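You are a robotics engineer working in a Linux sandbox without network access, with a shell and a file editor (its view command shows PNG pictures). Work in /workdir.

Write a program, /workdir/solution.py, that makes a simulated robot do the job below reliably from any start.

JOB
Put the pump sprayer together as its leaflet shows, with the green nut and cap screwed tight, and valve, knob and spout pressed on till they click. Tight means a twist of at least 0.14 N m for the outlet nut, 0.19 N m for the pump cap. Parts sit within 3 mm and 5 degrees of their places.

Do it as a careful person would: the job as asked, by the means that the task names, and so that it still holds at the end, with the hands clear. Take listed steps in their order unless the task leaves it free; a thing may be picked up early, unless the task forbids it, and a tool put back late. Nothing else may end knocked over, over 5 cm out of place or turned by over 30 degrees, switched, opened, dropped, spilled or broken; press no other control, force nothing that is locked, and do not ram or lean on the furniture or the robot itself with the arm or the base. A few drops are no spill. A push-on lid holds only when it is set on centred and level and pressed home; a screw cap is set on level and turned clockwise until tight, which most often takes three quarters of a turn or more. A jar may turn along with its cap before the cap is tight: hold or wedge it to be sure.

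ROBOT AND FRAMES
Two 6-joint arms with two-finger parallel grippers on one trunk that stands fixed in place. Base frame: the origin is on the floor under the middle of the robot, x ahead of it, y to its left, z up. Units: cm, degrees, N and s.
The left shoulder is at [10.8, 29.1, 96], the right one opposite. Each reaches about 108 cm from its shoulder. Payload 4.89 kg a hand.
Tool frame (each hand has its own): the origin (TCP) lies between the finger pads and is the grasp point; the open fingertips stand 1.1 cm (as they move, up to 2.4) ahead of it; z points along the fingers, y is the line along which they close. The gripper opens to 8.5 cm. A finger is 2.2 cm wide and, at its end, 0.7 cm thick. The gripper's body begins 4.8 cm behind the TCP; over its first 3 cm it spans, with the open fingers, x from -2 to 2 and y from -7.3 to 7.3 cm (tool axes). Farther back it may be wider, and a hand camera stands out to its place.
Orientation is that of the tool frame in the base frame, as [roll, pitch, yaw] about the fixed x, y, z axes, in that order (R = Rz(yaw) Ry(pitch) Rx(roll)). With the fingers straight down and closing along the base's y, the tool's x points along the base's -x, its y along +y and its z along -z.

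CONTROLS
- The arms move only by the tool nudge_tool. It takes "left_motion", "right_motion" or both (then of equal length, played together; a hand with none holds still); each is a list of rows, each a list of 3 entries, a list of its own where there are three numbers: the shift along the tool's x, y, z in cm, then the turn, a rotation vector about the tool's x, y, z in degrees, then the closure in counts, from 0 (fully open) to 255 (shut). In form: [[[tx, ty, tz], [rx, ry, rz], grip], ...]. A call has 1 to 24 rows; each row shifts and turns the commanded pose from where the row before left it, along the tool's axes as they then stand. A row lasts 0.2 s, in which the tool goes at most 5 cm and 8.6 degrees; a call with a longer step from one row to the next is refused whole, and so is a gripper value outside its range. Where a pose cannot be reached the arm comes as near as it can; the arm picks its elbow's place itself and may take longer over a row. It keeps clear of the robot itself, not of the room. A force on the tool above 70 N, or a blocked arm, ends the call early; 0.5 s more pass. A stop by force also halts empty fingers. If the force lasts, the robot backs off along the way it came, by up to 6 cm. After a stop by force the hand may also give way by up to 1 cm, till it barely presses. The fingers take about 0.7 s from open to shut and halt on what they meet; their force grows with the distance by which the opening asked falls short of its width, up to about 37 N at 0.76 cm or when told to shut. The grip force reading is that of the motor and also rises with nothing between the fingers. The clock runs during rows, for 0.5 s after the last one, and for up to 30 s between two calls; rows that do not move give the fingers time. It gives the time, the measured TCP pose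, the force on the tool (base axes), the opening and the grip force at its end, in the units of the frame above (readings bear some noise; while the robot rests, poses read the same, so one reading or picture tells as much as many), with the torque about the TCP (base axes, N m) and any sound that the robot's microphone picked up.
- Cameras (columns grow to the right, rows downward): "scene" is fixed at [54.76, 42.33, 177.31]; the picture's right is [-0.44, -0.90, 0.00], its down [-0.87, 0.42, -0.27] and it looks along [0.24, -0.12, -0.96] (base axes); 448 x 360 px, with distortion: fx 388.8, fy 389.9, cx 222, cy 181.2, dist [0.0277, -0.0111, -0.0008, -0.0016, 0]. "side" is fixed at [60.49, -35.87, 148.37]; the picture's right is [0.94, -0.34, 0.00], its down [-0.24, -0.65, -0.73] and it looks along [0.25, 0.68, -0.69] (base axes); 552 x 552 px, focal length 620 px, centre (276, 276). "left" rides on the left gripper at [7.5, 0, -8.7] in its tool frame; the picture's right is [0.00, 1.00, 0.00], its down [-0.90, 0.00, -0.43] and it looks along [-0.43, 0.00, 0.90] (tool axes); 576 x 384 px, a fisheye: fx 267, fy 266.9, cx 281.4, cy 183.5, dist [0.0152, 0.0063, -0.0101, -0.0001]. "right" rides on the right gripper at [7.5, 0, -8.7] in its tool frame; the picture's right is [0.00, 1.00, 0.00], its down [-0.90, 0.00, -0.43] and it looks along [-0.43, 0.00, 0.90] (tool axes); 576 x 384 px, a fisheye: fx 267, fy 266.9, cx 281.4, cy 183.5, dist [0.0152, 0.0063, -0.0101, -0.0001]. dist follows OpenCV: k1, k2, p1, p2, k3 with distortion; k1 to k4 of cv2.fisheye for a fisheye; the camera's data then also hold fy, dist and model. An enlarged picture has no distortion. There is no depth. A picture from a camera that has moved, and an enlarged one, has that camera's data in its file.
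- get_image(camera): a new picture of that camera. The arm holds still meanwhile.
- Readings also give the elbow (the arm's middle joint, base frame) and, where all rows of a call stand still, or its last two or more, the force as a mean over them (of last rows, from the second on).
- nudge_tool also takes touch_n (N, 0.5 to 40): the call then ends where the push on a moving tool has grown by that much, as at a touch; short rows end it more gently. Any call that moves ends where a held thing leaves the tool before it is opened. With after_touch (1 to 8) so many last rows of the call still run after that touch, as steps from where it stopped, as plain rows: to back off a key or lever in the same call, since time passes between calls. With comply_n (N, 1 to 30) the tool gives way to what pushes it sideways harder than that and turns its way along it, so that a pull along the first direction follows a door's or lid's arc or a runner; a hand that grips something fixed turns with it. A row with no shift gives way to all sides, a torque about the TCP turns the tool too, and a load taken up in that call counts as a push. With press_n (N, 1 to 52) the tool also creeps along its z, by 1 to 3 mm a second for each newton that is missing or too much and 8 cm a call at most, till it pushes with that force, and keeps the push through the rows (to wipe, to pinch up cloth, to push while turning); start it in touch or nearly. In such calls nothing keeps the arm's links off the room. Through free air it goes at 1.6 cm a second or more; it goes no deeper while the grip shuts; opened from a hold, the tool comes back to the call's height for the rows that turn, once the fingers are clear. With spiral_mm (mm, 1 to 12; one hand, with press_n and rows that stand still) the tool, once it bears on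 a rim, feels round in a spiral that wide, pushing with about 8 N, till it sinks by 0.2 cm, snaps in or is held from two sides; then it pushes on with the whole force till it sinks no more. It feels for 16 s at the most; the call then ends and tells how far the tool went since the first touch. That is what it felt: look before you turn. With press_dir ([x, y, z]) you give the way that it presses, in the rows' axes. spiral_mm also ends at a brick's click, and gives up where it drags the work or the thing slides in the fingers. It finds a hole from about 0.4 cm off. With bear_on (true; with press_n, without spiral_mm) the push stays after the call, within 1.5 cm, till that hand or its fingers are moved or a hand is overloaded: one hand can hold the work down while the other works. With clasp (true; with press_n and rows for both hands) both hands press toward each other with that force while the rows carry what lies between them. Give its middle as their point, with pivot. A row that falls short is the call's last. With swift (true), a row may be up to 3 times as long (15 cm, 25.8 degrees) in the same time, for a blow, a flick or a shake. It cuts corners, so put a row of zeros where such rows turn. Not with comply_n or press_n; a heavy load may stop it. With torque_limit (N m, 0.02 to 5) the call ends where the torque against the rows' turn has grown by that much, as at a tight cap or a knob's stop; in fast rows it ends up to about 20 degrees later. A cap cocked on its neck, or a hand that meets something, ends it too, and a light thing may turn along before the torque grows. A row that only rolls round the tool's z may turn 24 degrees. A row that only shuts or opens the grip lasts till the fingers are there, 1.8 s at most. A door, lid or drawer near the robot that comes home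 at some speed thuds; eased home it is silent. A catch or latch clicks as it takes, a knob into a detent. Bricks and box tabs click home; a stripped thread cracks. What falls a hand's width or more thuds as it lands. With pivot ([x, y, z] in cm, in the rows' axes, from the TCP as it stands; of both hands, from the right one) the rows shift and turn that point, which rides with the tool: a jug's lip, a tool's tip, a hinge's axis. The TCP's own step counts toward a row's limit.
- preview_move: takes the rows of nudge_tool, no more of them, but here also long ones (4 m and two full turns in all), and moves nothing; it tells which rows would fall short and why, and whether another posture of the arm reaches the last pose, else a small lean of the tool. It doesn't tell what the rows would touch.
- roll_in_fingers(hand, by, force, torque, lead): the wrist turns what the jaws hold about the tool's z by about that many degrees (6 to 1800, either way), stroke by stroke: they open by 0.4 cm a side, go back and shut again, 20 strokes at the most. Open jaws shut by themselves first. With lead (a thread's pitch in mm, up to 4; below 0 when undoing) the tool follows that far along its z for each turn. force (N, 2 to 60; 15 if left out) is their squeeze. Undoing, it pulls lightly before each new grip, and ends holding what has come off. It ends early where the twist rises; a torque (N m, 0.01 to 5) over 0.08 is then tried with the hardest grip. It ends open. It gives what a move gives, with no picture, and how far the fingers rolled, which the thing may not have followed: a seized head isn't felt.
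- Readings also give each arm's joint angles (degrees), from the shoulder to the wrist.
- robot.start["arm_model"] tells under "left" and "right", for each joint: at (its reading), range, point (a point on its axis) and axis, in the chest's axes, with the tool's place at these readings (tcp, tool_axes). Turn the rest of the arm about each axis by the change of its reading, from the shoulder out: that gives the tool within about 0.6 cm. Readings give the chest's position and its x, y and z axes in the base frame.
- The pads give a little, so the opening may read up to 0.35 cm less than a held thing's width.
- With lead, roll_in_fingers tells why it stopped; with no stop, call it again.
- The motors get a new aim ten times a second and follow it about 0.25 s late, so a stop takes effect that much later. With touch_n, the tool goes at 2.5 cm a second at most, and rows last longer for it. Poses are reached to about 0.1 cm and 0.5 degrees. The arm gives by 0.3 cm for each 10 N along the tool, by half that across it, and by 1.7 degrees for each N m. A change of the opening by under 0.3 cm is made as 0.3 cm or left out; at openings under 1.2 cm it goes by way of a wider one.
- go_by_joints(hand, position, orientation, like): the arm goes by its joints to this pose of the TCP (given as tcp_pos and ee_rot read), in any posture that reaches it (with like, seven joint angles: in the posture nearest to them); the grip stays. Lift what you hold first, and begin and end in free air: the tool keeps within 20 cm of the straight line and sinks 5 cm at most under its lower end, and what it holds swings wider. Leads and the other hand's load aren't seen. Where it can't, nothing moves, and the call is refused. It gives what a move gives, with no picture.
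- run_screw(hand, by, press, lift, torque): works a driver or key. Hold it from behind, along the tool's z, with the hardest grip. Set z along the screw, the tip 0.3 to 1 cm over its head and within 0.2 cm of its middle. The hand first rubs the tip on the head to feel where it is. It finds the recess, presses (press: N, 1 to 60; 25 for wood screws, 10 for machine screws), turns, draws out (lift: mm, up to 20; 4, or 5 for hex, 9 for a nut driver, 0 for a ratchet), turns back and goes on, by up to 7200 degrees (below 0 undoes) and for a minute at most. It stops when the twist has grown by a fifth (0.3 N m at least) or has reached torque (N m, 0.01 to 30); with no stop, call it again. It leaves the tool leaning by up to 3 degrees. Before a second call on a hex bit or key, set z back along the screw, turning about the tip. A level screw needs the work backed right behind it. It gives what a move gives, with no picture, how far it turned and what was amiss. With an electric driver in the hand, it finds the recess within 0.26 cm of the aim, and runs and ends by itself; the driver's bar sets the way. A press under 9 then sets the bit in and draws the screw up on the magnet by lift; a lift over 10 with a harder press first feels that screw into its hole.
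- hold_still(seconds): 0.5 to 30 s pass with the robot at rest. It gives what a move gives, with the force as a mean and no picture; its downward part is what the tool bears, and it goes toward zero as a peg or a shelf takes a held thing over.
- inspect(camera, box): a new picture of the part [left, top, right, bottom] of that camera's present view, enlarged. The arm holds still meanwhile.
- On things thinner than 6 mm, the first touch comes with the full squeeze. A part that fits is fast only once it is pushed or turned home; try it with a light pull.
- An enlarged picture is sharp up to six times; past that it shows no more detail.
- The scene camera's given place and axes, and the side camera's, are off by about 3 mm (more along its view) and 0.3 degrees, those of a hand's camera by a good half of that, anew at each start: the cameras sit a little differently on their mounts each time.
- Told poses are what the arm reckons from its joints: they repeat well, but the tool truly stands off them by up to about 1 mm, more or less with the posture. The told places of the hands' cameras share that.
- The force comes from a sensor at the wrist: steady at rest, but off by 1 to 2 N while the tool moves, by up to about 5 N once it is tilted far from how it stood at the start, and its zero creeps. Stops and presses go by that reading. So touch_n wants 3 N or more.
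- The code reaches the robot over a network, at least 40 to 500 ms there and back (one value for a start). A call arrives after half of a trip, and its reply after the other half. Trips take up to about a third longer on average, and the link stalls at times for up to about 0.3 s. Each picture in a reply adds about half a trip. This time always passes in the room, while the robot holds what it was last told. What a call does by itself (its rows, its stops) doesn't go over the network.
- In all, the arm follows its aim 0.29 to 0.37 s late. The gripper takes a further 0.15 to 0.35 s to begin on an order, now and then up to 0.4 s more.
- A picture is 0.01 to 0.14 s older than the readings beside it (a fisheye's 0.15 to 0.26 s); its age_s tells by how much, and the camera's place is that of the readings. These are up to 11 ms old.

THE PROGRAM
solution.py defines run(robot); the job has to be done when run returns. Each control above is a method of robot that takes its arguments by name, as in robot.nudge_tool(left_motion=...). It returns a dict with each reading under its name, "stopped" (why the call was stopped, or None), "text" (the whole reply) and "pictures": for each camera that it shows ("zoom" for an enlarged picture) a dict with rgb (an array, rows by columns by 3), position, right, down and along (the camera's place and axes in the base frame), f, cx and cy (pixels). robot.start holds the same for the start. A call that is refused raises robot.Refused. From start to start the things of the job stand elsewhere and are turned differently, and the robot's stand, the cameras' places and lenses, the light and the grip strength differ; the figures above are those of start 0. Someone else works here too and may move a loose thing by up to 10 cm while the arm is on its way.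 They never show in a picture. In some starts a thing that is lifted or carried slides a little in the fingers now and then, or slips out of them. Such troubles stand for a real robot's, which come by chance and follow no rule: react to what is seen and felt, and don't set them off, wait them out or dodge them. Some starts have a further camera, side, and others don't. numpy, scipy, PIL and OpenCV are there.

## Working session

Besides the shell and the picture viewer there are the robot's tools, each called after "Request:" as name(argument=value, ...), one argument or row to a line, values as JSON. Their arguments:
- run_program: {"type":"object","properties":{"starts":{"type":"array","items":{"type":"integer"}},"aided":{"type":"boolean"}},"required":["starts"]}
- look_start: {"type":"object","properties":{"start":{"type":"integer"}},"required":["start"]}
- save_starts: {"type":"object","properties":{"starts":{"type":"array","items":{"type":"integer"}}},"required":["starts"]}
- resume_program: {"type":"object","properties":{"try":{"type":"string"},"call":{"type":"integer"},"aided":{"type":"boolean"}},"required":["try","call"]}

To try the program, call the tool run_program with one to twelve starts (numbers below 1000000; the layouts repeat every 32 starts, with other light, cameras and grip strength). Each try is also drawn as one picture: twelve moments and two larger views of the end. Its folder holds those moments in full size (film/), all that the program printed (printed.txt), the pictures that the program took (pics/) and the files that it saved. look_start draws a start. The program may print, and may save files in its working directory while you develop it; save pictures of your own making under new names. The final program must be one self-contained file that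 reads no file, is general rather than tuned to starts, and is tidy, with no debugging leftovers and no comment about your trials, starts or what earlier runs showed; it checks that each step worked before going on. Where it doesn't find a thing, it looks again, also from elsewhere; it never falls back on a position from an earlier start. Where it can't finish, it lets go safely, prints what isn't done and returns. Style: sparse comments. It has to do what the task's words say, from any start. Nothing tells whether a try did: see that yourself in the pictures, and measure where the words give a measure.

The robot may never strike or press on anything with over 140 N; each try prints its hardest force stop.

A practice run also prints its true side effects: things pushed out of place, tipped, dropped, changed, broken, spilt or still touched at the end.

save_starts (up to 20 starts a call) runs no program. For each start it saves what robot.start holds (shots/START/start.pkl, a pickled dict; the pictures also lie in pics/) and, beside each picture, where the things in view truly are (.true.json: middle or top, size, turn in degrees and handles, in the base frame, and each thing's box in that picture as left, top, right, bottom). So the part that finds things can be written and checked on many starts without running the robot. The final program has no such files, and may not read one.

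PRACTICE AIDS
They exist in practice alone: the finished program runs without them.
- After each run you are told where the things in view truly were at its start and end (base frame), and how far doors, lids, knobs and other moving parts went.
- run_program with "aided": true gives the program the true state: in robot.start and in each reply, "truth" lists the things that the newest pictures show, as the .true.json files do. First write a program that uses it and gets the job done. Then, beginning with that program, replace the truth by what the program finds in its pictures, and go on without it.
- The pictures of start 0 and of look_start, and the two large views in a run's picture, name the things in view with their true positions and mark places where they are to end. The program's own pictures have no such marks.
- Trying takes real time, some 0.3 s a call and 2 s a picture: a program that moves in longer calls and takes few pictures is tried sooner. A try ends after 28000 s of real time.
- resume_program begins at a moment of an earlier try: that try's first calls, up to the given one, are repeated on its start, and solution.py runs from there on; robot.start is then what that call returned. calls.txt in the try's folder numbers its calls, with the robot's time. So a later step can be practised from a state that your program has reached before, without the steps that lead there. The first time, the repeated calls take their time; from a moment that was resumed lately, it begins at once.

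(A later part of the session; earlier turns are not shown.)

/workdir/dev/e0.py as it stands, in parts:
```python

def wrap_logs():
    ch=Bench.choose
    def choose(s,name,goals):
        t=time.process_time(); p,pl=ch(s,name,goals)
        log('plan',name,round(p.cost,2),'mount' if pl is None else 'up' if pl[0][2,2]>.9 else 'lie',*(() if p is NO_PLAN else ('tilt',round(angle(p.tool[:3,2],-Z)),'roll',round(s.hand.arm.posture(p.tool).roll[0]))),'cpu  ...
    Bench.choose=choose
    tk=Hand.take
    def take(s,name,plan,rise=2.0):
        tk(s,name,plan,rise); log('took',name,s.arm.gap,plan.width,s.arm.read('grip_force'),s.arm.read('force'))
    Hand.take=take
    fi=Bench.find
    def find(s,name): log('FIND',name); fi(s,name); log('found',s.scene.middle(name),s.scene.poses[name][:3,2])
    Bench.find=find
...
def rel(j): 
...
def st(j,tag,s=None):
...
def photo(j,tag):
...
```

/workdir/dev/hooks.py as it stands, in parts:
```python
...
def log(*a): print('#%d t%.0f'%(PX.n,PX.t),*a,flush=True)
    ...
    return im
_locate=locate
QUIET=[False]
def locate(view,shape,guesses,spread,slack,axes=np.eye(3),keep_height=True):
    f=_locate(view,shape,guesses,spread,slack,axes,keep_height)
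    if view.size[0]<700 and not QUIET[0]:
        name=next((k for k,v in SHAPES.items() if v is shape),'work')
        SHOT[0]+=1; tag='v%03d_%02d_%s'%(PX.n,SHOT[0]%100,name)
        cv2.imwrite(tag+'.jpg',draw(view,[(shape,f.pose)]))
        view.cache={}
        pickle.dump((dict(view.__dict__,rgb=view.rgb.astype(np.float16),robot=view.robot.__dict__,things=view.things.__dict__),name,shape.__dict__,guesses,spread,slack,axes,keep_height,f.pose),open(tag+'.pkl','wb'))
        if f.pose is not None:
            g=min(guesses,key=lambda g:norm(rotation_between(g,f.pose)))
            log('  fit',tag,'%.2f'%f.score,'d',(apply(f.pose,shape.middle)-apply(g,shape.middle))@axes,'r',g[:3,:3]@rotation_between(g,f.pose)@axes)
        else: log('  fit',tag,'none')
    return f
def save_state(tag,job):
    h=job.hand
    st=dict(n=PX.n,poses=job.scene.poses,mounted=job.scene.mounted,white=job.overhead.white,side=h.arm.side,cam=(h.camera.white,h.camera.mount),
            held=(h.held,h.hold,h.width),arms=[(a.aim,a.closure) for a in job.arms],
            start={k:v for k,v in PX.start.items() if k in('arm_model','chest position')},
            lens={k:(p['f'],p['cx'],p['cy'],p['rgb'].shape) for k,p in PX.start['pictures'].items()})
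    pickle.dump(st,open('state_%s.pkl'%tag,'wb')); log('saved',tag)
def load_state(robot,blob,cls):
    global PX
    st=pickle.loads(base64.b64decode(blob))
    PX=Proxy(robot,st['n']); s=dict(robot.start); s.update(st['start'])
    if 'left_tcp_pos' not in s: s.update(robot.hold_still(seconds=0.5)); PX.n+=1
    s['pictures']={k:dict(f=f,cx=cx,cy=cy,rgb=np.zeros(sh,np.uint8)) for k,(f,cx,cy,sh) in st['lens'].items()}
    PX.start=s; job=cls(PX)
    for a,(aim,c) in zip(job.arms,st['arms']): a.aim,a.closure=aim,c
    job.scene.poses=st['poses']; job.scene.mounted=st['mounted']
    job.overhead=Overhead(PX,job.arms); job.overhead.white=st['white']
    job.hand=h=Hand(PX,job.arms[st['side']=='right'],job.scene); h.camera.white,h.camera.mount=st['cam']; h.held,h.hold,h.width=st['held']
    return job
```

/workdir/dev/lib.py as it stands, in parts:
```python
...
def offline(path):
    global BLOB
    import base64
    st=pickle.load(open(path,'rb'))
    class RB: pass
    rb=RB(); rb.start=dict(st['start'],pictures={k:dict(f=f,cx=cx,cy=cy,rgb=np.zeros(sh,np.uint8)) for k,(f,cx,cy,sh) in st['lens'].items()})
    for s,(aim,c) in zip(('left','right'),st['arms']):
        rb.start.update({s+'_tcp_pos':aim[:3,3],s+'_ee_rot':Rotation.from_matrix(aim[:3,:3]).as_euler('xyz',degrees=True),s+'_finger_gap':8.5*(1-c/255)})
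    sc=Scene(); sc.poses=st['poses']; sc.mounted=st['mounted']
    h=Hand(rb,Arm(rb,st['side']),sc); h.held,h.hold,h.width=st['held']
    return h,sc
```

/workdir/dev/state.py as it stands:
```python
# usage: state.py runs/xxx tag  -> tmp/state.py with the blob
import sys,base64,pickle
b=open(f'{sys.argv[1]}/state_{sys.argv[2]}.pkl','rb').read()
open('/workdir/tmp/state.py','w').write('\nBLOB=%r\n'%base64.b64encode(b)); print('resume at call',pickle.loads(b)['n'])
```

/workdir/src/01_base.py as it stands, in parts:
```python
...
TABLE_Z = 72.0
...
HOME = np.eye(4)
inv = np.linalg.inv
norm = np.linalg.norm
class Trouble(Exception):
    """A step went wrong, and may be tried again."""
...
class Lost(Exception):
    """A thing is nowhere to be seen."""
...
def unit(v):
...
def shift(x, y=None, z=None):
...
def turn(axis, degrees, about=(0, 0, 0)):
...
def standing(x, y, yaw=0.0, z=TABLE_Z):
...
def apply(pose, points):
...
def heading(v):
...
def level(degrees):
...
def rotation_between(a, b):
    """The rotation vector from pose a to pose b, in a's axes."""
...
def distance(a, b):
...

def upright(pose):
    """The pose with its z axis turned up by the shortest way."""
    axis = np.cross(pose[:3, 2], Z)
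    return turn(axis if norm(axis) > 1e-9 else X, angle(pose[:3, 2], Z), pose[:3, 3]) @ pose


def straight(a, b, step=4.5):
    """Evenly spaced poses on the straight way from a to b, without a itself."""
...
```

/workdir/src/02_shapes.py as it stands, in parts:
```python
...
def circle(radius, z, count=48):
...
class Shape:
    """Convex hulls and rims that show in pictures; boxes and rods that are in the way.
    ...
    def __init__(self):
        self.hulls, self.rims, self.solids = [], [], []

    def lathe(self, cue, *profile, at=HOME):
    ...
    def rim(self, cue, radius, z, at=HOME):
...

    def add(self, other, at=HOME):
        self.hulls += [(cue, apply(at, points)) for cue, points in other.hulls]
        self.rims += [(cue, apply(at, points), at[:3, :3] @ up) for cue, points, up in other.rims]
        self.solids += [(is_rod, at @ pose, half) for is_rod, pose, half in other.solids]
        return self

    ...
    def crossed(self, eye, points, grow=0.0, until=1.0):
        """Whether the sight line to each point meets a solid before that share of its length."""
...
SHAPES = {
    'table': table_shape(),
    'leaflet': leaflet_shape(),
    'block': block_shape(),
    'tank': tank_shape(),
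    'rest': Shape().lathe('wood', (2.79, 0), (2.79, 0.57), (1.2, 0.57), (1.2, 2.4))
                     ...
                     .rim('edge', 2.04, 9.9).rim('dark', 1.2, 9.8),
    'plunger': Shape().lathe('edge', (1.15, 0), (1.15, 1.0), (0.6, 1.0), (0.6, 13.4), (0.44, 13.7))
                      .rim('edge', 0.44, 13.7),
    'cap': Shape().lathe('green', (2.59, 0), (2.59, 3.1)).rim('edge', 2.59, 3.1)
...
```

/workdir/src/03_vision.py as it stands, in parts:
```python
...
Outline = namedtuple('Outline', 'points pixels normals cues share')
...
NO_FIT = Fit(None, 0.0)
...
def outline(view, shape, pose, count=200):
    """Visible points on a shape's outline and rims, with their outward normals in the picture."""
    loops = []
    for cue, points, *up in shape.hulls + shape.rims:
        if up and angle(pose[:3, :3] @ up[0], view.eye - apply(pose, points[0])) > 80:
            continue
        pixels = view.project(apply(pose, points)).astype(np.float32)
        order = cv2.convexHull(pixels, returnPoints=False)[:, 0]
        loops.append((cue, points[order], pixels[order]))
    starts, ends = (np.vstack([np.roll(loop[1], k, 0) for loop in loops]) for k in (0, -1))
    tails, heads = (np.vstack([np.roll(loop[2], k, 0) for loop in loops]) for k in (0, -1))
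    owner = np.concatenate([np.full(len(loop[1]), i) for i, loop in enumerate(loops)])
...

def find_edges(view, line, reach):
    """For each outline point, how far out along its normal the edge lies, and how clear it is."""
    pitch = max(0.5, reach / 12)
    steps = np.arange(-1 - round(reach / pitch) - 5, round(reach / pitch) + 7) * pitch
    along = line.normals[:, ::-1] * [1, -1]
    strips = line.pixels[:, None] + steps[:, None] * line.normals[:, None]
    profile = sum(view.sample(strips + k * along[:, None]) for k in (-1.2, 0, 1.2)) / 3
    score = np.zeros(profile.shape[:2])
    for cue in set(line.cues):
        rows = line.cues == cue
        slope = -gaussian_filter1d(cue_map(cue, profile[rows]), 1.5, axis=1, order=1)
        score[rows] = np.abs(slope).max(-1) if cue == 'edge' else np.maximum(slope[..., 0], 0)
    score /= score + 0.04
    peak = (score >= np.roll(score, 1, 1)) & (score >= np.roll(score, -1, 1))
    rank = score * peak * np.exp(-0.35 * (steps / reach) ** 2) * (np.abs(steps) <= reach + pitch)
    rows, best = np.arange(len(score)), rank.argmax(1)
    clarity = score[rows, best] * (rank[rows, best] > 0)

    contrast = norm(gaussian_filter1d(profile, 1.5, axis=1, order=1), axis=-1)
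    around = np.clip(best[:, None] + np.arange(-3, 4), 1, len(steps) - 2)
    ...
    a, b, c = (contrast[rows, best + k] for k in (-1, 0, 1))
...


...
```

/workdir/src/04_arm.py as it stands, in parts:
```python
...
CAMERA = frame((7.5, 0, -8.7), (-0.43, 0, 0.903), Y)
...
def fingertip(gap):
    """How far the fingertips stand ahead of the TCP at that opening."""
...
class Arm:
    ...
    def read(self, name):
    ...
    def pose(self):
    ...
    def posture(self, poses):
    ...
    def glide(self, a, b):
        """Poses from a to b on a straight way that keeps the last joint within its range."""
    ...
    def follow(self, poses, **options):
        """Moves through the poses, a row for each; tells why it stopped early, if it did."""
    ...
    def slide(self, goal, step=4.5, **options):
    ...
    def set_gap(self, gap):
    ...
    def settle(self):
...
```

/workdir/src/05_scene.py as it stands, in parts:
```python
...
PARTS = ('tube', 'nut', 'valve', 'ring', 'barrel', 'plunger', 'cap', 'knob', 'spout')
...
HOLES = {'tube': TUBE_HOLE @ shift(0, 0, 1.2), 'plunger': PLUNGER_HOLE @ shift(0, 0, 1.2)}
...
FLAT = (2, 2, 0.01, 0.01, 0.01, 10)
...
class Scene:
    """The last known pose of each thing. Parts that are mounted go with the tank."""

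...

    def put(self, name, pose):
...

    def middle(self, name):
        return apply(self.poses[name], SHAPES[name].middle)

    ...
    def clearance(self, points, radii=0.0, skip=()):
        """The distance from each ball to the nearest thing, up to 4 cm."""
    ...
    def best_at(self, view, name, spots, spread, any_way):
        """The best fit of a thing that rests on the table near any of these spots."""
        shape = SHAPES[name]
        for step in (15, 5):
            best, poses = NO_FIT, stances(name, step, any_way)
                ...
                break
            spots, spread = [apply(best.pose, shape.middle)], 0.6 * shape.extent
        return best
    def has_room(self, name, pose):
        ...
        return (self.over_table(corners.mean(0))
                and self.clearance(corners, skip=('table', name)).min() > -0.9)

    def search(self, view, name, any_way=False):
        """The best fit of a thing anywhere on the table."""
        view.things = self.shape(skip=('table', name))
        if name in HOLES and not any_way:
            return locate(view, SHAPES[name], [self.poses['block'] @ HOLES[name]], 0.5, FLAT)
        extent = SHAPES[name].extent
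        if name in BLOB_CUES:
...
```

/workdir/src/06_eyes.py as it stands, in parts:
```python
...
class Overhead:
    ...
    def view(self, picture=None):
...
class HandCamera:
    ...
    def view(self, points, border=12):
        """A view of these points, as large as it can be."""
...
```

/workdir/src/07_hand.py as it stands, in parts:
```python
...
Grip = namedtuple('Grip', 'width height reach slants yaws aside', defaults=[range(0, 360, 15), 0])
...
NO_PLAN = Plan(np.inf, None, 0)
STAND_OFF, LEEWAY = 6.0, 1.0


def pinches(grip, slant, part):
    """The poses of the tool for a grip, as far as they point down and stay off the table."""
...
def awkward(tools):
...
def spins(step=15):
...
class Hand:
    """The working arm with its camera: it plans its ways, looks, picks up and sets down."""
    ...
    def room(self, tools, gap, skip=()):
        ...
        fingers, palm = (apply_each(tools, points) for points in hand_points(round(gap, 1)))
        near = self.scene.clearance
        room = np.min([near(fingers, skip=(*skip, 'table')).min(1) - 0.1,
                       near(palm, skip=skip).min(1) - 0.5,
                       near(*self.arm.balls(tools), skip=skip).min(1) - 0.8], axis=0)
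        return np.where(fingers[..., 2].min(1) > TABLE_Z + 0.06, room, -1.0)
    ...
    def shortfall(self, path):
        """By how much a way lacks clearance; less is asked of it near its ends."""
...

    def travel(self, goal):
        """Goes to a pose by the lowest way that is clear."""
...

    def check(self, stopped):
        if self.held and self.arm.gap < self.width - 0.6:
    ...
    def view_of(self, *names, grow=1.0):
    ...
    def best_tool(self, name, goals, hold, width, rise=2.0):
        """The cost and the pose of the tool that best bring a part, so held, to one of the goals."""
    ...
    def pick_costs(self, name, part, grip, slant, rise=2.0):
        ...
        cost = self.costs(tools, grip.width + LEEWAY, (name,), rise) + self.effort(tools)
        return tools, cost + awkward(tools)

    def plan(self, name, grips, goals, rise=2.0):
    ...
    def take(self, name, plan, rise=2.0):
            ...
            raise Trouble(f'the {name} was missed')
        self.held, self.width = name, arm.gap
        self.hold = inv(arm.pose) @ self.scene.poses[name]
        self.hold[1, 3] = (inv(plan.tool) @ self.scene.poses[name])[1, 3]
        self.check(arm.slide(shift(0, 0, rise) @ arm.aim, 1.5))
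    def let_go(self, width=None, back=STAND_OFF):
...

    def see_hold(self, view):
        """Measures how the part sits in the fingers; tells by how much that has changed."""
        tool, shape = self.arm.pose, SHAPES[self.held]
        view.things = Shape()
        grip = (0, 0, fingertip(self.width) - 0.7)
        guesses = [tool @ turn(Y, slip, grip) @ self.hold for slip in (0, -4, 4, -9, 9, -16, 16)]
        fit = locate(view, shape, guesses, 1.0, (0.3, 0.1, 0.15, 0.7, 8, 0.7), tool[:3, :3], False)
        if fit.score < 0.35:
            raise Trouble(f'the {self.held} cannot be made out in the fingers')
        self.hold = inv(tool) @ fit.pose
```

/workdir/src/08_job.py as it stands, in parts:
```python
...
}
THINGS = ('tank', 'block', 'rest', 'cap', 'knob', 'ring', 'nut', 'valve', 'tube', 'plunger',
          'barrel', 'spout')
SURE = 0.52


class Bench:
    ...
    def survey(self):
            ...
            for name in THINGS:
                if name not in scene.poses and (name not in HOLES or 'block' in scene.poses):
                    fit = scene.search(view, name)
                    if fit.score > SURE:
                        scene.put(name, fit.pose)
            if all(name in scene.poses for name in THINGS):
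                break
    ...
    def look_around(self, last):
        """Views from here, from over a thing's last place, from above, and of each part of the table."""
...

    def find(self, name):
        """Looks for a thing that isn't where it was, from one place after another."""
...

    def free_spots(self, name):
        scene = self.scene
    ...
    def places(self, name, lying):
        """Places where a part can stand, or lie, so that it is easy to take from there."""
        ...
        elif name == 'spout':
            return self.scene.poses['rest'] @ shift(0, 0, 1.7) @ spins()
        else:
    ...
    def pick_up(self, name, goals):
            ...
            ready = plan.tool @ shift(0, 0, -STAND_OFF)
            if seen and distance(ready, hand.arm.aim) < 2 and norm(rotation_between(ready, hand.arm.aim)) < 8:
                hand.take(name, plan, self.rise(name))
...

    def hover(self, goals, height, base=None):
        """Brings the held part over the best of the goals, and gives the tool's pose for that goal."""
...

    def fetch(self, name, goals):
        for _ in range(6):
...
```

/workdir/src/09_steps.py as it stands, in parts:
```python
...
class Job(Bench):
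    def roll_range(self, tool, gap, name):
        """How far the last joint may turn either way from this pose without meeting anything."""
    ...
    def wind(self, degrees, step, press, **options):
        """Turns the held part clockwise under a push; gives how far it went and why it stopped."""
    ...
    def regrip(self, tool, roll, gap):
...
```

View /workdir/tmp/m.png

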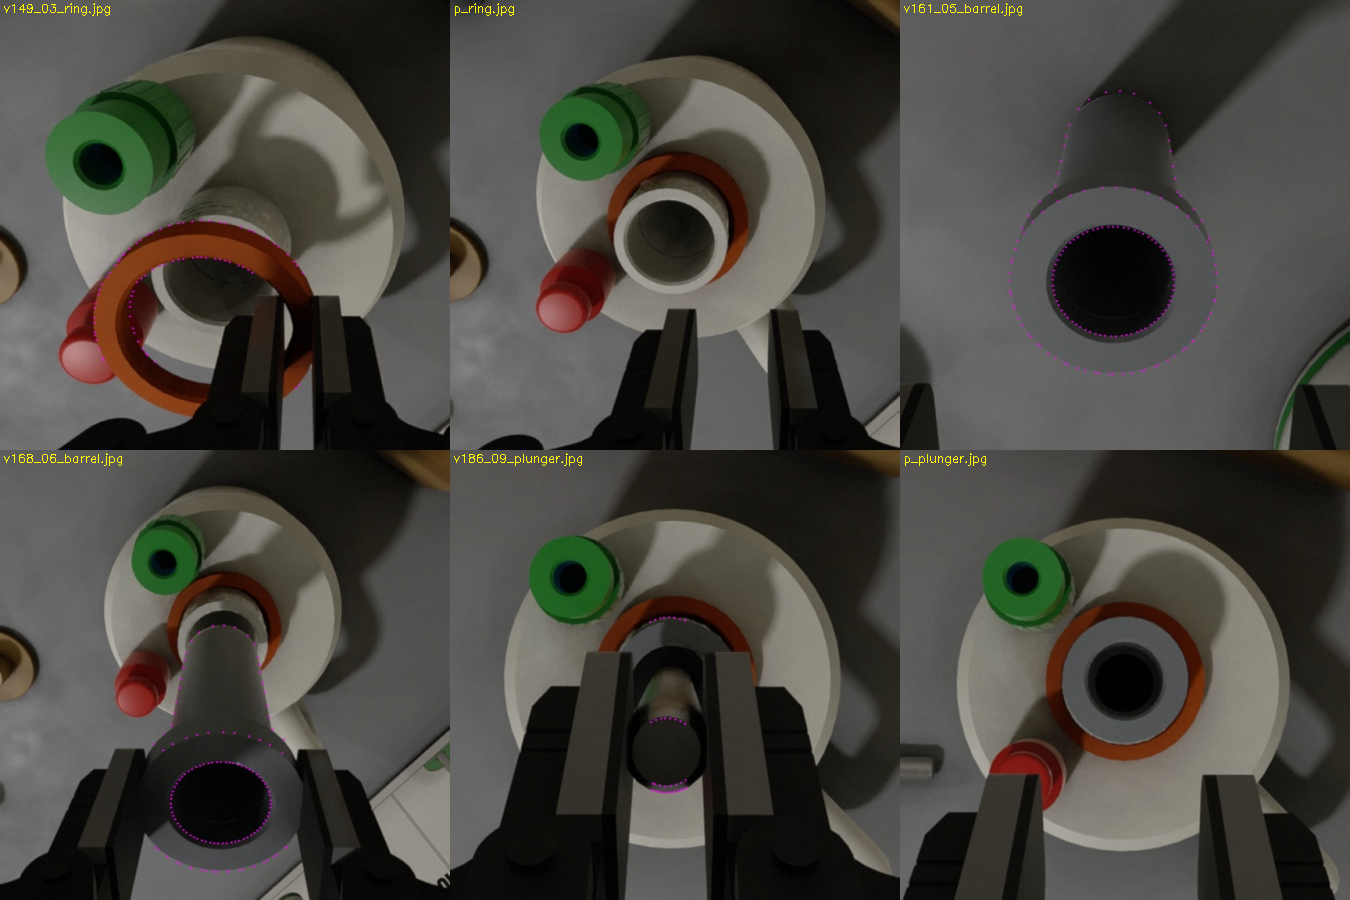

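```bash
cd /workdir; python3 - <<'E'
p='src/02_shapes.py'; s=open(p).read()
s=s.replace("""Shape().lathe('edge', (1.15, 0), (1.15, 1.0), (0.6, 1.0), (0.6, 13.4), (0.44, 13.7))
                      .rim('edge', 0.44, 13.7),""","""Shape().lathe('dark', (1.15, 0), (1.15, 1.0))
                      .lathe('edge', (0.6, 1.0), (0.6, 13.4), (0.44, 13.7)).rim('edge', 0.44, 13.7),""")
open(p,'w').write(s)
p='src/07_hand.py'; s=open(p).read()
a=s.index("    def see_hold")
s=s[:a]+'''    def see_hold(self, view):
        """Measures how the part sits in the fingers; small slips are the likelier ones."""
        tool, shape = self.arm.pose, SHAPES[self.held]
        view.things = Shape()
        pads, slack = (0, 0, fingertip(self.width) - 0.7), (0.3, 0.1, 0.15, 0.7, 8, 0.7)
        best = NO_FIT
        for slips, spread, doubt in (((0,), 0.25, 0), (range(-30, 31, 3), 1.5, 0.1)):
            guesses = [tool @ turn(Y, slip, pads) @ self.hold for slip in slips]
            fit = locate(view, shape, guesses, spread, slack, tool[:3, :3], False)
            if fit.score - doubt > best.score:
                best = fit
        if best.score < 0.35:
            raise Trouble(f'the {self.held} cannot be made out in the fingers')
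        self.hold = inv(tool) @ best.pose
        self.scene.put(self.held, best.pose)

    def centre_over(self, point):
        """Shifts the hand till the foot of the held part is at that point."""
        arm = self.arm
        for _ in range(3):
            miss = point - (arm.pose @ self.hold)[:3, 3]
            if norm(miss[:2]) < 0.07 and abs(miss[2]) < 0.2:
                break
            self.check(arm.slide(shift(miss) @ arm.aim, 1.5))
            arm.settle()

    def lower(self, depth):
        """Goes straight down by that much, or till it touches; gives the height of the part's foot."""
        self.arm.slide(shift(0, 0, -depth) @ self.arm.aim, 0.45, touch_n=4)
        self.check(None)
        return (self.arm.pose @ self.hold)[2, 3]
'''
s=s.replace('''        return tools, cost + awkward(tools)
''','''        foot_hidden = name in LONG and slant * SEEN < -25
        return tools, cost + awkward(tools) + foot_hidden
''').replace("slant * SEEN < -25","slant < -25").replace("STAND_OFF, LEEWAY = 6.0, 1.0\n","STAND_OFF, LEEWAY = 6.0, 1.0\nLONG = ('tube', 'barrel', 'plunger')\n")
open(p,'w').write(s)
E
cat > tmp/d1.py <<'E'
exec(open('/workdir/dev/lib.py').read())
for sl in (-30,30):
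    t=pinches(Grip(1.2,12.3,.8,(0,)),sl,standing(0,0,0,80))[0]; print(sl,(t@CAMERA)[:3,3])
E
python3 tmp/d1.py; cat dev/dbg.py
```

```text
-30 [-11.638   0.     97.457]
30 [ -1.353   0.    104.957]
def draw(view, items, scale=1):
    im=np.clip(view.rgb[...,::-1],0,255).astype(np.uint8)
    im=cv2.resize(im,None,fx=scale,fy=scale,interpolation=cv2.INTER_CUBIC) if scale!=1 else im.copy()
    for shape,pose in items:
        if pose is None: continue
        for p in outline(view,shape,pose,300).pixels:
            p=(p+.5)*scale-.5
            cv2.circle(im,(int(p[0]*16),int(p[1]*16)),9 if im.shape[0]<900 else 24,(255,0,255),-1,cv2.LINE_AA,4)
    return im
```

```bash
cd /workdir; python3 - <<'E'
p='src/07_hand.py'; s=open(p).read()
s=s.replace("slant < -25","slant > 25")
a=s.index("    def travel(self"); b=s.index("    def check(self")
s=s[:a]+'''    def ways(self, goal):
        """Ways to a pose, the more careful ones first: over all things on the table, then lower."""
        arm, start = self.arm, self.arm.aim
        if distance(start, goal) < 7:
            yield arm.glide(start, goal)
        ends = np.vstack([Z * fingertip(0), apply(self.hold, SHAPES[self.held].corners) if self.held else Z])
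        below = max(-(ends @ pose[2, :3]).min() for pose in (start, goal))
        low = max(start[2, 3], goal[2, 3])
        safe = max(low, self.scene.highest(skip=(self.held,)) + below + 2)
        detours = itertools.product(safe + np.array([0, 4, 9, 15]), (0, 7, 16, 28))
        for top, back in [*sorted(detours, key=sum), ((low + safe) / 2, 0), (low, 0), (low, 7)]:
            a, b = (shift((top - p[2, 3]) * Z + back * unit((arm.base - p[:3, 3]) * [1, 1, 0])) @ p
                    for p in (start, goal))
            yield straight(start, a) + arm.glide(a, b) + [b] + straight(b, goal)
        yield arm.glide(start, goal)

    def travel(self, goal):
        least, best = np.inf, None
        for path in self.ways(goal):
            lack = self.shortfall(path)
            if lack < least:
                least, best = lack, path
            if lack <= 0:
                break
        if least > 1.0:
            raise Trouble('there is no clear way')
        self.check(self.arm.follow(best))

'''+s[b:]
s=s.replace('''        self.held, self.width = name, arm.gap
''','''        self.held, self.width = name, arm.gap
        self.scene.seats.pop(name, None)
''')
s=s.replace('''(0.3, 0.1, 0.15, 0.7, 8, 0.7)
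        best = NO_FIT
''','''(0.3, 0.1, 0.15, 0.7, 8, 0.7)
        if self.held == 'spout':
            slack = (0.3, 0.1, 0.15, 4, 8, 4)
        best = NO_FIT
''')
open(p,'w').write(s)

p='src/05_scene.py'; s=open(p).read()
a=s.index('    """The last known pose'); b=s.index("    def middle(self")
s=s[:a]+'''    """The last known pose of each thing. A part that has a seat on a thing goes with it."""

    def __init__(self):
        self.poses, self.seats = {}, {}

    def put(self, name, pose):
        self.poses[name] = pose
        self.poses.update({part: pose @ self.seats[part][1] for part in self.riders(name)})

    def seat(self, name, base, seat):
        self.seats[name] = base, seat
        self.poses[name] = self.poses[base] @ seat

    def forget(self, name):
        self.poses.pop(name, None)
        self.seats.pop(name, None)

    def riders(self, name):
        return [part for part, (base, _) in self.seats.items() if base == name]

    def highest(self, names=None, skip=()):
        names = names or set(self.poses) - {'table', 'leaflet', *skip}
        return max(apply(self.poses[name], SHAPES[name].corners)[:, 2].max() for name in names)

'''+s[b:]
s=s.replace("self.clearance(corners, skip=('table', name)).min() > -0.9","self.clearance(corners, skip=('table', name, *self.riders(name))).min() > -0.9")
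s=s.replace('''        view.things = self.shape(skip=('table', name))
        if name in HOLES and not any_way:
            return locate(view, SHAPES[name], [self.poses['block'] @ HOLES[name]], 0.5, FLAT)
''','''        view.things = self.shape(skip=('table', name, *self.riders(name)))
''')
open(p,'w').write(s)

p='src/08_job.py'; s=open(p).read()
s=s.replace('''THINGS = ('tank', 'block', 'rest', 'cap', 'knob', 'ring', 'nut', 'valve', 'tube', 'plunger',
          'barrel', 'spout')
''','''THINGS = ('tank', 'block', 'rest', 'cap', 'knob', 'ring', 'nut', 'valve', 'barrel', 'spout')
''')
s=s.replace('''                if name not in scene.poses and (name not in HOLES or 'block' in scene.poses):
                    fit = scene.search(view, name)
                    if fit.score > SURE:
                        scene.put(name, fit.pose)
''','''                if name not in scene.poses:
                    fit = scene.search(view, name)
                    if fit.score > SURE:
                        scene.put(name, fit.pose)
                        for part in HOLES if name == 'block' else ():
                            scene.seat(part, name, HOLES[part])
''')
a=s.index("    def find(self"); b=s.index("    def free_spots")
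s=s[:a]+'''    def find(self, name, last=None):
        """Looks for a thing that isn't where it was, from one place after another."""
        scene = self.scene
        if last is None:
            last = scene.middle(name if name in scene.poses else 'table')
        base = scene.seats.get(name, [None])[0]
        if name in PARTS and not base:
            scene.forget(name)
        for view in self.look_around(last * [1, 1, 0] + TABLE_Z * Z):
            if base:
                fit = scene.search(view, base)
                if fit.score > SURE:
                    scene.put(base, fit.pose)
                    if self.sight(name, view):
                        return
            fit = scene.search(view, name, any_way=True)
            if fit.score > SURE:
                scene.forget(name)
                scene.put(name, fit.pose)
                return
        raise Lost(f'the {name} is not to be found')

    def sight(self, name, view=None):
        """Measures a thing's pose from where the hand is; tells whether it was there."""
        scene = self.scene
        view = view or self.hand.view_of(name, grow=1.5)
        view.things = scene.shape(skip=('table', name))
        guesses = [turn(Z, yaw, scene.middle(name)) @ scene.poses[name] for yaw in (0, -5, 5, -12, 12)]
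        slack = (1, 1, 0.05, 0.5, 0.5, 10) if name in PARTS else (1, 1, 0.01, 0.01, 0.01, 5)
        fit = locate(view, SHAPES[name], guesses, 2.0, slack)
        if fit.score > SURE:
            scene.put(name, fit.pose)
        return fit.score > SURE

'''+s[b:]
a=s.index("    def hover(self"); b=s.index("    def fetch(self")
s=s[:a]+'''    def hover(self, goals, height, base='table'):
        """Holds the part over the best of the goals, which are given in the frame of a thing."""
        hand, scene, name = self.hand, self.scene, self.hand.held
        for _ in range(5):
            cost, tool = hand.best_tool(name, scene.poses[base] @ goals, hand.hold, hand.width, height)
            if not np.isfinite(cost):
                raise Trouble(f'there is no room to put the {name} there')
            goal = inv(scene.poses[base]) @ tool @ hand.hold
            hand.travel(shift(0, 0, height) @ tool)
            points = apply(hand.arm.pose @ hand.hold, SHAPES[name].corners)
            if base in FACES:
                points = np.vstack([points, apply(scene.poses[base], FACES[base])])
            view = hand.camera.view(points)
            hand.see_hold(view)
            if base in FACES and not self.sight(base, view):
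                self.find(base)
                continue
            goal = scene.poses[base] @ goal
            if near(goal @ inv(hand.hold), tool, 2.5, 5):
                hand.check(hand.arm.slide(shift(0, 0, height) @ goal @ inv(hand.hold)))
                return goal[:3, 3]
        raise Trouble(f'the {name} cannot be lined up')

    def insert(self, goals, mouth, base):
        """Lowers the held part past a mouth at that height over its goal, and tries around on a rim."""
        hand, scene = self.hand, self.scene
        top = scene.highest([base, *scene.riders(base)]) - apply(scene.poses[base], goals[0][:3, 3])[2]
        for attempt in range(8):
            goal = self.hover(goals, (mouth if attempt else top) + 1.5, base)
            aside = 0.17 * level(137 * attempt) * (attempt > 1)
            hand.centre_over(goal + aside + (mouth + 0.4) * Z)
            if hand.lower(mouth + 0.9) < goal[2] + min(0.6 * mouth, 0.4):
                return
            hand.check(hand.arm.slide(shift(0, 0, 0.3) @ hand.arm.aim))
            left = (hand.arm.pose @ hand.hold)[2, 3] - goal[2]
            if left < mouth - 1:
                hand.centre_over(goal + left * Z)
                if hand.lower(left + 0.5) < goal[2] + 0.4:
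                    return
            hand.check(hand.arm.slide(shift(0, 0, goal[2] + mouth + 1.5 - (hand.arm.pose @ hand.hold)[2, 3])
                                      @ hand.arm.aim, 1.5))
        raise Trouble(f'the {hand.held} does not go in')

    def set_down(self, places):
        hand, scene, name = self.hand, self.scene, self.hand.held
        if name == 'spout' and places[0][2, 2] > 0.9:
            self.insert(inv(scene.poses['rest']) @ places, 0.55, 'rest')
            hand.let_go()
            yaw = heading((inv(scene.poses['rest']) @ scene.poses[name])[:3, 0])
            scene.seat(name, 'rest', standing(0, 0, yaw, 1.0))
        else:
            self.hover(inv(scene.poses['table']) @ places, 2.0)
            hand.lower(2.8)
            hand.let_go()

'''+s[b:]
s=s.replace("shift(0, 0, 1.7) @ spins()","shift(0, 0, 1.85) @ spins()")
s=s.replace("if seen and distance(ready, hand.arm.aim) < 2 and norm(rotation_between(ready, hand.arm.aim)) < 8:","if seen and near(ready, hand.arm.aim, 2, 8):")
s=s.replace("SURE = 0.52\n","FACES = {'tank': circle(6.3, 10.4), 'rest': circle(3.3, 0)}\nSURE = 0.52\n")
open(p,'w').write(s)
p='src/01_base.py'; s=open(p).read()
s=s.replace('''def upright(pose):''','''def near(a, b, length, degrees):
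    return distance(a, b) < length and norm(rotation_between(a, b)) < degrees


def upright(pose):''')
open(p,'w').write(s)
p='src/07_hand.py'; s=open(p).read()
s=s.replace("near = self.scene.clearance","free = self.scene.clearance").replace("np.min([near(fingers","np.min([free(fingers").replace("  near(palm","  free(palm").replace("  near(*self.arm","  free(*self.arm")
open(p,'w').write(s)
p='dev/hooks.py'; s=open(p).read()
s=s.replace("mounted=job.scene.mounted","seats=job.scene.seats").replace("job.scene.mounted=st['mounted']","job.scene.seats=st.get('seats') or {k:('tank',v) for k,v in st['mounted'].items()}")
s=s.replace("g=min(guesses,key=lambda g:norm(rotation_between(g,f.pose)))","g=guesses[len(guesses)//2] if len(guesses)>10 else guesses[0]")
open(p,'w').write(s)
p='dev/lib.py'; s=open(p).read()
s=s.replace("sc.mounted=st['mounted']","sc.seats=st.get('seats') or {k:('tank',v) for k,v in st['mounted'].items()}")
open(p,'w').write(s)
p='dev/e0.py'; s=open(p).read()
s=s.replace("def find(s,name): log('FIND',name); fi(s,name);","def find(s,name,*a): log('FIND',name); fi(s,name,*a);")
s=s.replace("wrap_logs()\ndef begin","""    lo=Hand.lower
    def lower(s,d):
        p0=apply(inv(s.scene.poses['tank']),(s.arm.pose@s.hold)[:3,3]); z=lo(s,d); log('lower from',p0,'to',apply(inv(s.scene.poses['tank']),(s.arm.pose@s.hold)[:3,3]),s.arm.read('force')); return z
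    Hand.lower=lower
wrap_logs()
def begin""")
open(p,'w').write(s)
E
grep -n "near" src/03_vision.py src/05_scene.py | head; cat > dev/e1.py <<'E'

def done(j,name,seat):
    j.hand.let_go(); j.scene.seat(name,'tank',seat); photo(j,name); save_state(name,j)
def run(robot):
    j=begin(robot,Job); h,sc=j.hand,j.scene; a=h.arm
    G=lambda seat:(sc.poses['tank']@seat)[None]
    seat=shift(0,0,5.0)
    j.fetch('plunger',G(seat))
    j.insert(seat[None],8.9,'tank'); h.lower(1.5); done(j,'plunger',shift(0,0,4.3))
    seat=shift(0,0,12.3)
    j.fetch('cap',G(seat))
    j.insert(seat[None],5.7,'tank'); h.lower(1.5); photo(j,'cap'); save_state('capon',j)
E
python3 dev/state.py runs/023_start8 barrel; ./build.sh dev/hooks.py tmp/state.py dev/e0.py dev/e1.py
```

```text
src/03_vision.py:133:        near = np.flatnonzero(keep & ~is_rim & ((probes > loop.min(0)) & (probes < loop.max(0))).all(1))
src/03_vision.py:135:        keep[near] = (probes[near] @ sides.T - (loop * sides).sum(1)).max(1) > 0
src/05_scene.py:70:        """The distance from each ball to the nearest thing, up to 4 cm."""
src/05_scene.py:78:                near = np.flatnonzero(np.einsum('ij,ij->i', offset, offset) < reach ** 2)
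src/05_scene.py:79:                gaps = SHAPES[name].gap(apply(inv(pose), flat[near])) - radii[near]
src/05_scene.py:80:                best[near] = np.minimum(best[near], gaps)
src/05_scene.py:138:        """The best fit of a thing that rests on the table near any of these spots."""
resume at call 175
1623 solution.py
```

Request:
resume_program(
  try="023_start8",
  call=175,
  aided=true,
)

```text
start 8: the program ran to its end; ended at 347 s after 38 calls; force stops 0; side effects: ps cover is still touched; picture: runs/024_start8/film.png
truly, at the start (base frame, cm): sprayer tank middle [83.3, 43.7, 78.5], turned -21.0 degrees; suction tube middle [70.1, 58.2, 79.1], turned -79.0 degrees; sealing ring middle [79.8, 8.7, 72.4], turned -6.0 degrees; pump barrel middle [64.9, 44.3, 76.9], turned -150.0 degrees; pump plunger middle [76.4, 59.5, 80.0], turned -79.0 degrees; outlet nut middle [62.8, 11.7, 73.4], turned -7.0 degrees; safety valve middle [85.6, 26.4, 73.2], turned 175.0 degrees; pump cap middle [64.5, 29.8, 73.5], turned 96.0 degrees; pump knob middle [76.9, 16.4, 73.5], turned 87.0 degrees; spray spout middle [62.5, 19.7, 72.9], turned 50.0 degrees; parts block middle [76.2, 59.5, 75.7], turned -79.0 degrees
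truly, at the end (base frame, cm): sprayer tank middle [83.6, 44.1, 78.5], turned -19.0 degrees; suction tube middle [76.4, 46.5, 79.1], turned -25.0 degrees; sealing ring middle [80.8, 45.1, 82.8], turned 26.0 degrees; pump barrel middle [80.7, 45.0, 81.0], turned -148.0 degrees; pump plunger middle [80.7, 45.0, 83.7], turned -87.0 degrees; outlet nut middle [76.4, 46.5, 84.7], turned 94.0 degrees; safety valve middle [79.3, 40.7, 84.4], turned -103.0 degrees; pump cap middle [80.8, 45.1, 85.6], turned 94.0 degrees; pump knob middle [76.9, 16.4, 73.5], turned 87.0 degrees; spray spout middle [62.5, 19.7, 72.9], turned 50.0 degrees; parts block middle [76.2, 59.5, 75.7], turned -79.0 degrees; spout rest middle [72.2, 29.3, 73.2], turned -90.0 degrees; sprayer leaflet middle [112.4, 31.9, 85.3], turned -86.0 degrees
#175 t0 plan plunger 2.01 mount tilt 30 roll -34 cpu 0.2
#179 t295   fit v179_01_plunger 0.85 d [-0.18 -0.09 -0.  ] r [-0.01 -0.   -5.57]
#179 t295 plan plunger 1.4 mount tilt 30 roll -28 cpu 0.2
#183 t302 took plunger 1.21 1.2 29.8 [0.8 0.7 0.9]
#186 t305   fit v186_02_plunger 0.69 d [-0.18  0.01 -0.11] r [ 0.05  0.21 -0.03]
#186 t305   fit v186_03_plunger 0.73 d [0.05 0.02 0.25] r [ 0.04 -2.25 -0.02]
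#186 t305   fit v186_04_tank 0.72 d [0.05 0.04 0.  ] r [-0.    0.   -0.07]
   #190 t314 nudge_tool: row 22 (left hand): touch  
#190 t314 lower from [ 0.03 -0.   14.33] to [ 0.02 -0.04  5.01] [0.4 0.7 3. ]
   #191 t316 nudge_tool: row 3 (left hand): touch  
#191 t316 lower from [ 0.02 -0.04  5.01] to [-0.   -0.02  5.01] [0.6 0.1 2.9]
#195 t320 truth {'tank': (array([ 3.08, -0.15,  6.5 ]), 0, -19.0), 'tube': (array([-4.61, -0.16,  7.11]), 0), 'ring': (array([-0.01, -0.02, 10.8 ]), 0), 'barrel': (array([ 0.05, -0.21,  8.9 ]), 0), 'plunger': (array([ 0.08, -0.3 , 11.6 ]), 0), 'nut': (array([-4.6 , -0.16, 12.71]), 0), 'valve': (array([-0.02, -4.76, 12.4 ]), 0)}
#195 t320 saved plunger
#195 t320 plan cap 1.43 mount tilt 0 roll -29 cpu 0.1
#199 t326   fit v199_05_cap 0.85 d [-0.11  0.03  0.02] r [ -0.03  -0.06 -12.12]
#199 t326 plan cap 1.05 mount tilt 0 roll -31 cpu 0.1
#203 t333 took cap 5.19 5.18 40.9 [-0.4  0.4  0.2]
#206 t337   fit v206_06_cap 0.68 d [ 0.03 -0.03  0.04] r [ 0.05 -0.16 -0.  ]
#206 t337   fit v206_07_cap 0.68 d [ 0.03 -0.03  0.04] r [ 0.05 -0.16 -0.  ]
#206 t337   fit v206_08_tank 0.76 d [0.11 0.18 0.  ] r [-0.    0.    4.39]
   #210 t345 nudge_tool: row 15 (left hand): touch  
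#210 t345 lower from [ 0.   -0.02 18.44] to [-0.04 -0.03 12.08] [0.  0.2 1. ]
   #211 t346 nudge_tool: row 2 (left hand): touch  
#211 t346 lower from [-0.04 -0.03 12.08] to [-0.05 -0.03 12.08] [0.1 0.3 1.3]
#213 t347 truth {'tank': (array([ 2.9 , -0.38,  6.5 ]), 0, -19.0), 'tube': (array([-4.66,  0.22,  7.11]), 0), 'ring': (array([-0.05, -0.08, 10.8 ]), 0), 'barrel': (array([-0.12, -0.21,  9.  ]), 0), 'plunger': (array([-0.12, -0.21, 11.7 ]), 0), 'nut': (array([-4.65,  0.22, 12.71]), 0), 'valve': (array([-0.44, -4.72, 12.4 ]), 0), 'cap': (array([-0.04, -0.09, 13.6 ]), 0)}
#213 t347 saved capon
```

```bash
cd /workdir; python3 - <<'E'
p='src/02_shapes.py'; s=open(p).read()
s=s.replace("self.hulls, self.rims, self.solids = [], [], []","self.hulls, self.rims, self.solids, self.members = [], [], [], []")
s=s.replace("""    def add(self, other, at=HOME):
""","""    def add(self, other, at=HOME):
        self.members.append((other, at))
""")
open(p,'w').write(s)
p='src/03_vision.py'; s=open(p).read()
s=s.replace('''    loops = []
    for cue, points, *up in shape.hulls''','''    if shape.members:
        return joint_outline(view, shape.members, pose, count)
    loops = []
    for cue, points, *up in shape.hulls''')
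s=s.replace('''def find_edges(''','''def joint_outline(view, members, pose, count):
    """The outlines of a thing and of the parts on it, less what they hide of one another."""
    eye, lines = apply(inv(pose), view.eye), []
    for i, (shape, at) in enumerate(members):
        line = outline(view, shape, pose @ at, count // 3 if i else count)
        points, keep = apply(at, line.points), np.ones(len(line.points), bool)
        for other, place in members[:i] + members[i + 1:]:
            keep &= ~other.crossed(apply(inv(place), eye), apply(inv(place), points), -0.03, 0.995)
        lines.append(Outline(points[keep], line.pixels[keep], line.normals[keep], line.cues[keep],
                             line.share))
    return Outline(*map(np.concatenate, list(zip(*lines))[:4]), lines[0].share)


def find_edges(''')
s=s.replace("        near = np.flatnonzero(keep","        within = np.flatnonzero(keep").replace("keep[near] = (probes[near]","keep[within] = (probes[within]")
open(p,'w').write(s)
p='src/05_scene.py'; s=open(p).read()
s=s.replace("near = np.flatnonzero","close = np.flatnonzero").replace("[near]","[close]")
s=s.replace('''    def highest(self''','''    def whole(self, name):
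        """The shape of a thing with the parts on it."""
        shape = Shape().add(SHAPES[name])
        for part in self.riders(name):
            shape.add(SHAPES[part], self.seats[part][1])
        return shape

    def around(self, name):
        """The shape of all that may hide a thing."""
        return self.shape(skip=('table', name, *self.riders(name)))

    def highest(self''')
s=s.replace("view.things = self.shape(skip=('table', name, *self.riders(name)))","view.things = self.around(name)")
s=s.replace('''        shape = SHAPES[name]
        for step in (15, 5):''','''        shape = self.whole(name)
        for step in (15, 5):''').replace("[apply(best.pose, shape.middle)]","[apply(best.pose, SHAPES[name].middle)]")
open(p,'w').write(s)
p='src/08_job.py'; s=open(p).read()
s=s.replace("view.things = scene.shape(skip=('table', name))\n        guesses","view.things = scene.around(name)\n        guesses").replace("fit = locate(view, SHAPES[name], guesses, 2.0, slack)","fit = locate(view, scene.whole(name), guesses, 2.0, slack)")
open(p,'w').write(s)
p='dev/hooks.py'; s=open(p).read()
s=s.replace("if v is shape),'work')","if v is shape or shape.members and v is shape.members[0][0]),'work')")
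s=s.replace("robot=view.robot.__dict__,things=view.things.__dict__),name,shape.__dict__,","robot=flat(view.robot),things=flat(view.things)),name,flat(shape),")
s=s.replace("_locate=locate","def flat(s): return dict(s.__dict__,members=[(flat(m),a) for m,a in s.members])\n_locate=locate")
open(p,'w').write(s)
E
cat > dev/e1.py <<'E'

def run(robot):
    j=begin(robot,Job); h,sc=j.hand,j.scene; a=h.arm
    sc.seat('plunger','tank',shift(0,0,4.8))
    sc.put('cap',a.pose@h.hold)
    j.sight('tank',h.camera.view(apply(sc.poses['tank'],circle(6.3,10.4))))
    total=0; tool=a.pose; a.set_gap(0)
    def go(deg,step,press,**kw):
        nonlocal total
        d,s=j.wind(deg,step,press,**kw); total+=d
        print('%.0f z%.2f F%s T%.2f %s'%(total,rel(j)[2],a.read('force').round(),a.read('torque')[2],'STOP' if s else ''),end=' | ')
        return s
    z=0
    for k in range(14):
        t=shift(0,0,-.3*total/360)@tool
        lo,hi=j.roll_range(t,5.8,'cap'); r=a.posture(a.pose).roll[0]; print('range',round(lo),round(hi),round(r))
        if hi-r<15: j.regrip(t,lo,5.8); r=lo
        if go(min(hi-r,192),8,12,torque_limit=.1): break
    photo(j,'a'); save_state('capstop',j)
    for k in range(4):
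        go(4,1,20)
    a.slide(a.pose); a.set_gap(5.8); a.slide(shift(0,0,7)@a.aim)
    photo(j,'cap')
E
python3 dev/state.py runs/024_start8 capon; ./build.sh dev/hooks.py tmp/state.py dev/e0.py dev/e1.py
```

```text
resume at call 213
1662 solution.py
```

Request:
resume_program(
  try="024_start8",
  call=213,
  aided=true,
)

```text
start 8: the program ran to its end; ended at 514 s after 93 calls; force stops 0; side effects: none; picture: runs/025_start8/film.png
truly, at the start (base frame, cm): sprayer tank middle [83.3, 43.7, 78.5], turned -21.0 degrees; suction tube middle [70.1, 58.2, 79.1], turned -79.0 degrees; sealing ring middle [79.8, 8.7, 72.4], turned -6.0 degrees; pump barrel middle [64.9, 44.3, 76.9], turned -150.0 degrees; pump plunger middle [76.4, 59.5, 80.0], turned -79.0 degrees; outlet nut middle [62.8, 11.7, 73.4], turned -7.0 degrees; safety valve middle [85.6, 26.4, 73.2], turned 175.0 degrees; pump cap middle [64.5, 29.8, 73.5], turned 96.0 degrees; pump knob middle [76.9, 16.4, 73.5], turned 87.0 degrees; spray spout middle [62.5, 19.7, 72.9], turned 50.0 degrees; parts block middle [76.2, 59.5, 75.7], turned -79.0 degrees
truly, at the end (base frame, cm): sprayer tank middle [83.7, 43.9, 78.5], turned -20.0 degrees; suction tube middle [76.6, 46.4, 79.1], turned -26.0 degrees; sealing ring middle [80.9, 45.0, 82.8], turned 25.0 degrees; pump barrel middle [80.8, 45.0, 80.9], turned -149.0 degrees; pump plunger middle [80.8, 44.9, 83.6], turned -89.0 degrees; outlet nut middle [76.6, 46.5, 84.7], turned 93.0 degrees; safety valve middle [79.4, 40.6, 84.4], turned -104.0 degrees; pump cap middle [80.9, 44.9, 85.0], turned -160.0 degrees; pump knob middle [76.9, 16.4, 73.5], turned 87.0 degrees; spray spout middle [62.5, 19.7, 72.9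], turned 50.0 degrees; parts block middle [76.2, 59.5, 75.7], turned -79.0 degrees; spout rest middle [72.2, 29.3, 73.2], turned -90.0 degrees; sprayer leaflet middle [112.4, 31.9, 85.3], turned -86.0 degrees
#215 t348   fit v215_01_tank 0.77 d [-0.13 -0.21 -0.  ] r [ 0.   -0.   -4.83]
range -23 87 -18
105 z11.94 F[-3. -0. 11.] T0.08  | range -23 87 87
214 z11.82 F[-4. -0. 12.] T0.08  | range -23 87 87
324 z11.78 F[-3. -0. 12.] T0.07  | range -23 2 87
349 z11.78 F[-3. -0. 12.] T0.07  | range -23 2 2
374 z11.77 F[-2.  1. 12.] T0.07  | range -23 2 2
399 z11.78 F[-2. -0. 12.] T0.06  | range -23 2 2
424 z11.77 F[-1.  1. 11.] T0.06  | range -23 2 2
448 z11.65 F[-2. -0. 12.] T0.07  | range -23 2 2
473 z11.66 F[-3.  0. 12.] T0.08  | range -23 2 2
498 z11.65 F[-3.  2. 12.] T0.08  | range -23 2 2
523 z11.63 F[-2. -0. 12.] T0.06  | range -23 2 2
548 z11.61 F[-2. -0. 13.] T0.07  | range -23 2 2
572 z11.60 F[-3. -0. 12.] T0.07  | range -23 2 2
597 z11.57 F[-3.  0. 12.] T0.07  | #297 t504 truth {'tank': (array([ 3.12, -0.21,  6.5 ]), 0, -20.0), 'tube': (array([-4.44, -0.03,  7.11]), 0), 'ring': (array([ 0.12, -0.07, 10.8 ]), 0), 'barrel': (array([ 0.02, -0.1 ,  8.91]), 0), 'plunger': (array([ 0.03, -0.1 , 11.61]), 0), 'nut': (array([-4.43, -0.03, 12.71]), 0), 'valve': (array([ 0.02, -4.75, 12.4 ]), 0), 'cap': (array([ 0.12, -0.07, 13.  ]), 0)}
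#297 t504 saved capstop
601 z11.56 F[-4.  0. 20.] T0.08  | 605 z11.55 F[-4.  0. 20.] T0.07  | 609 z11.53 F[-4.  2. 22.] T0.07  | 613 z11.52 F[-2.  2. 19.] T0.08  | #306 t514 truth {'tank': (array([ 3.15, -0.31,  6.5 ]), 0, -20.0), 'tube': (array([-4.38, -0.22,  7.11]), 0), 'ring': (array([ 0.15, -0.16, 10.8 ]), 0), 'barrel': (array([ 0.05, -0.2 ,  8.9 ]), 0), 'plunger': (array([ 0.09, -0.29, 11.6 ]), 0), 'nut': (array([-4.4 , -0.12, 12.71]), 0), 'valve': (array([ 0.15, -4.81, 12.4 ]), 0), 'cap': (array([ 0.19, -0.26, 13.  ]), 0)}
```

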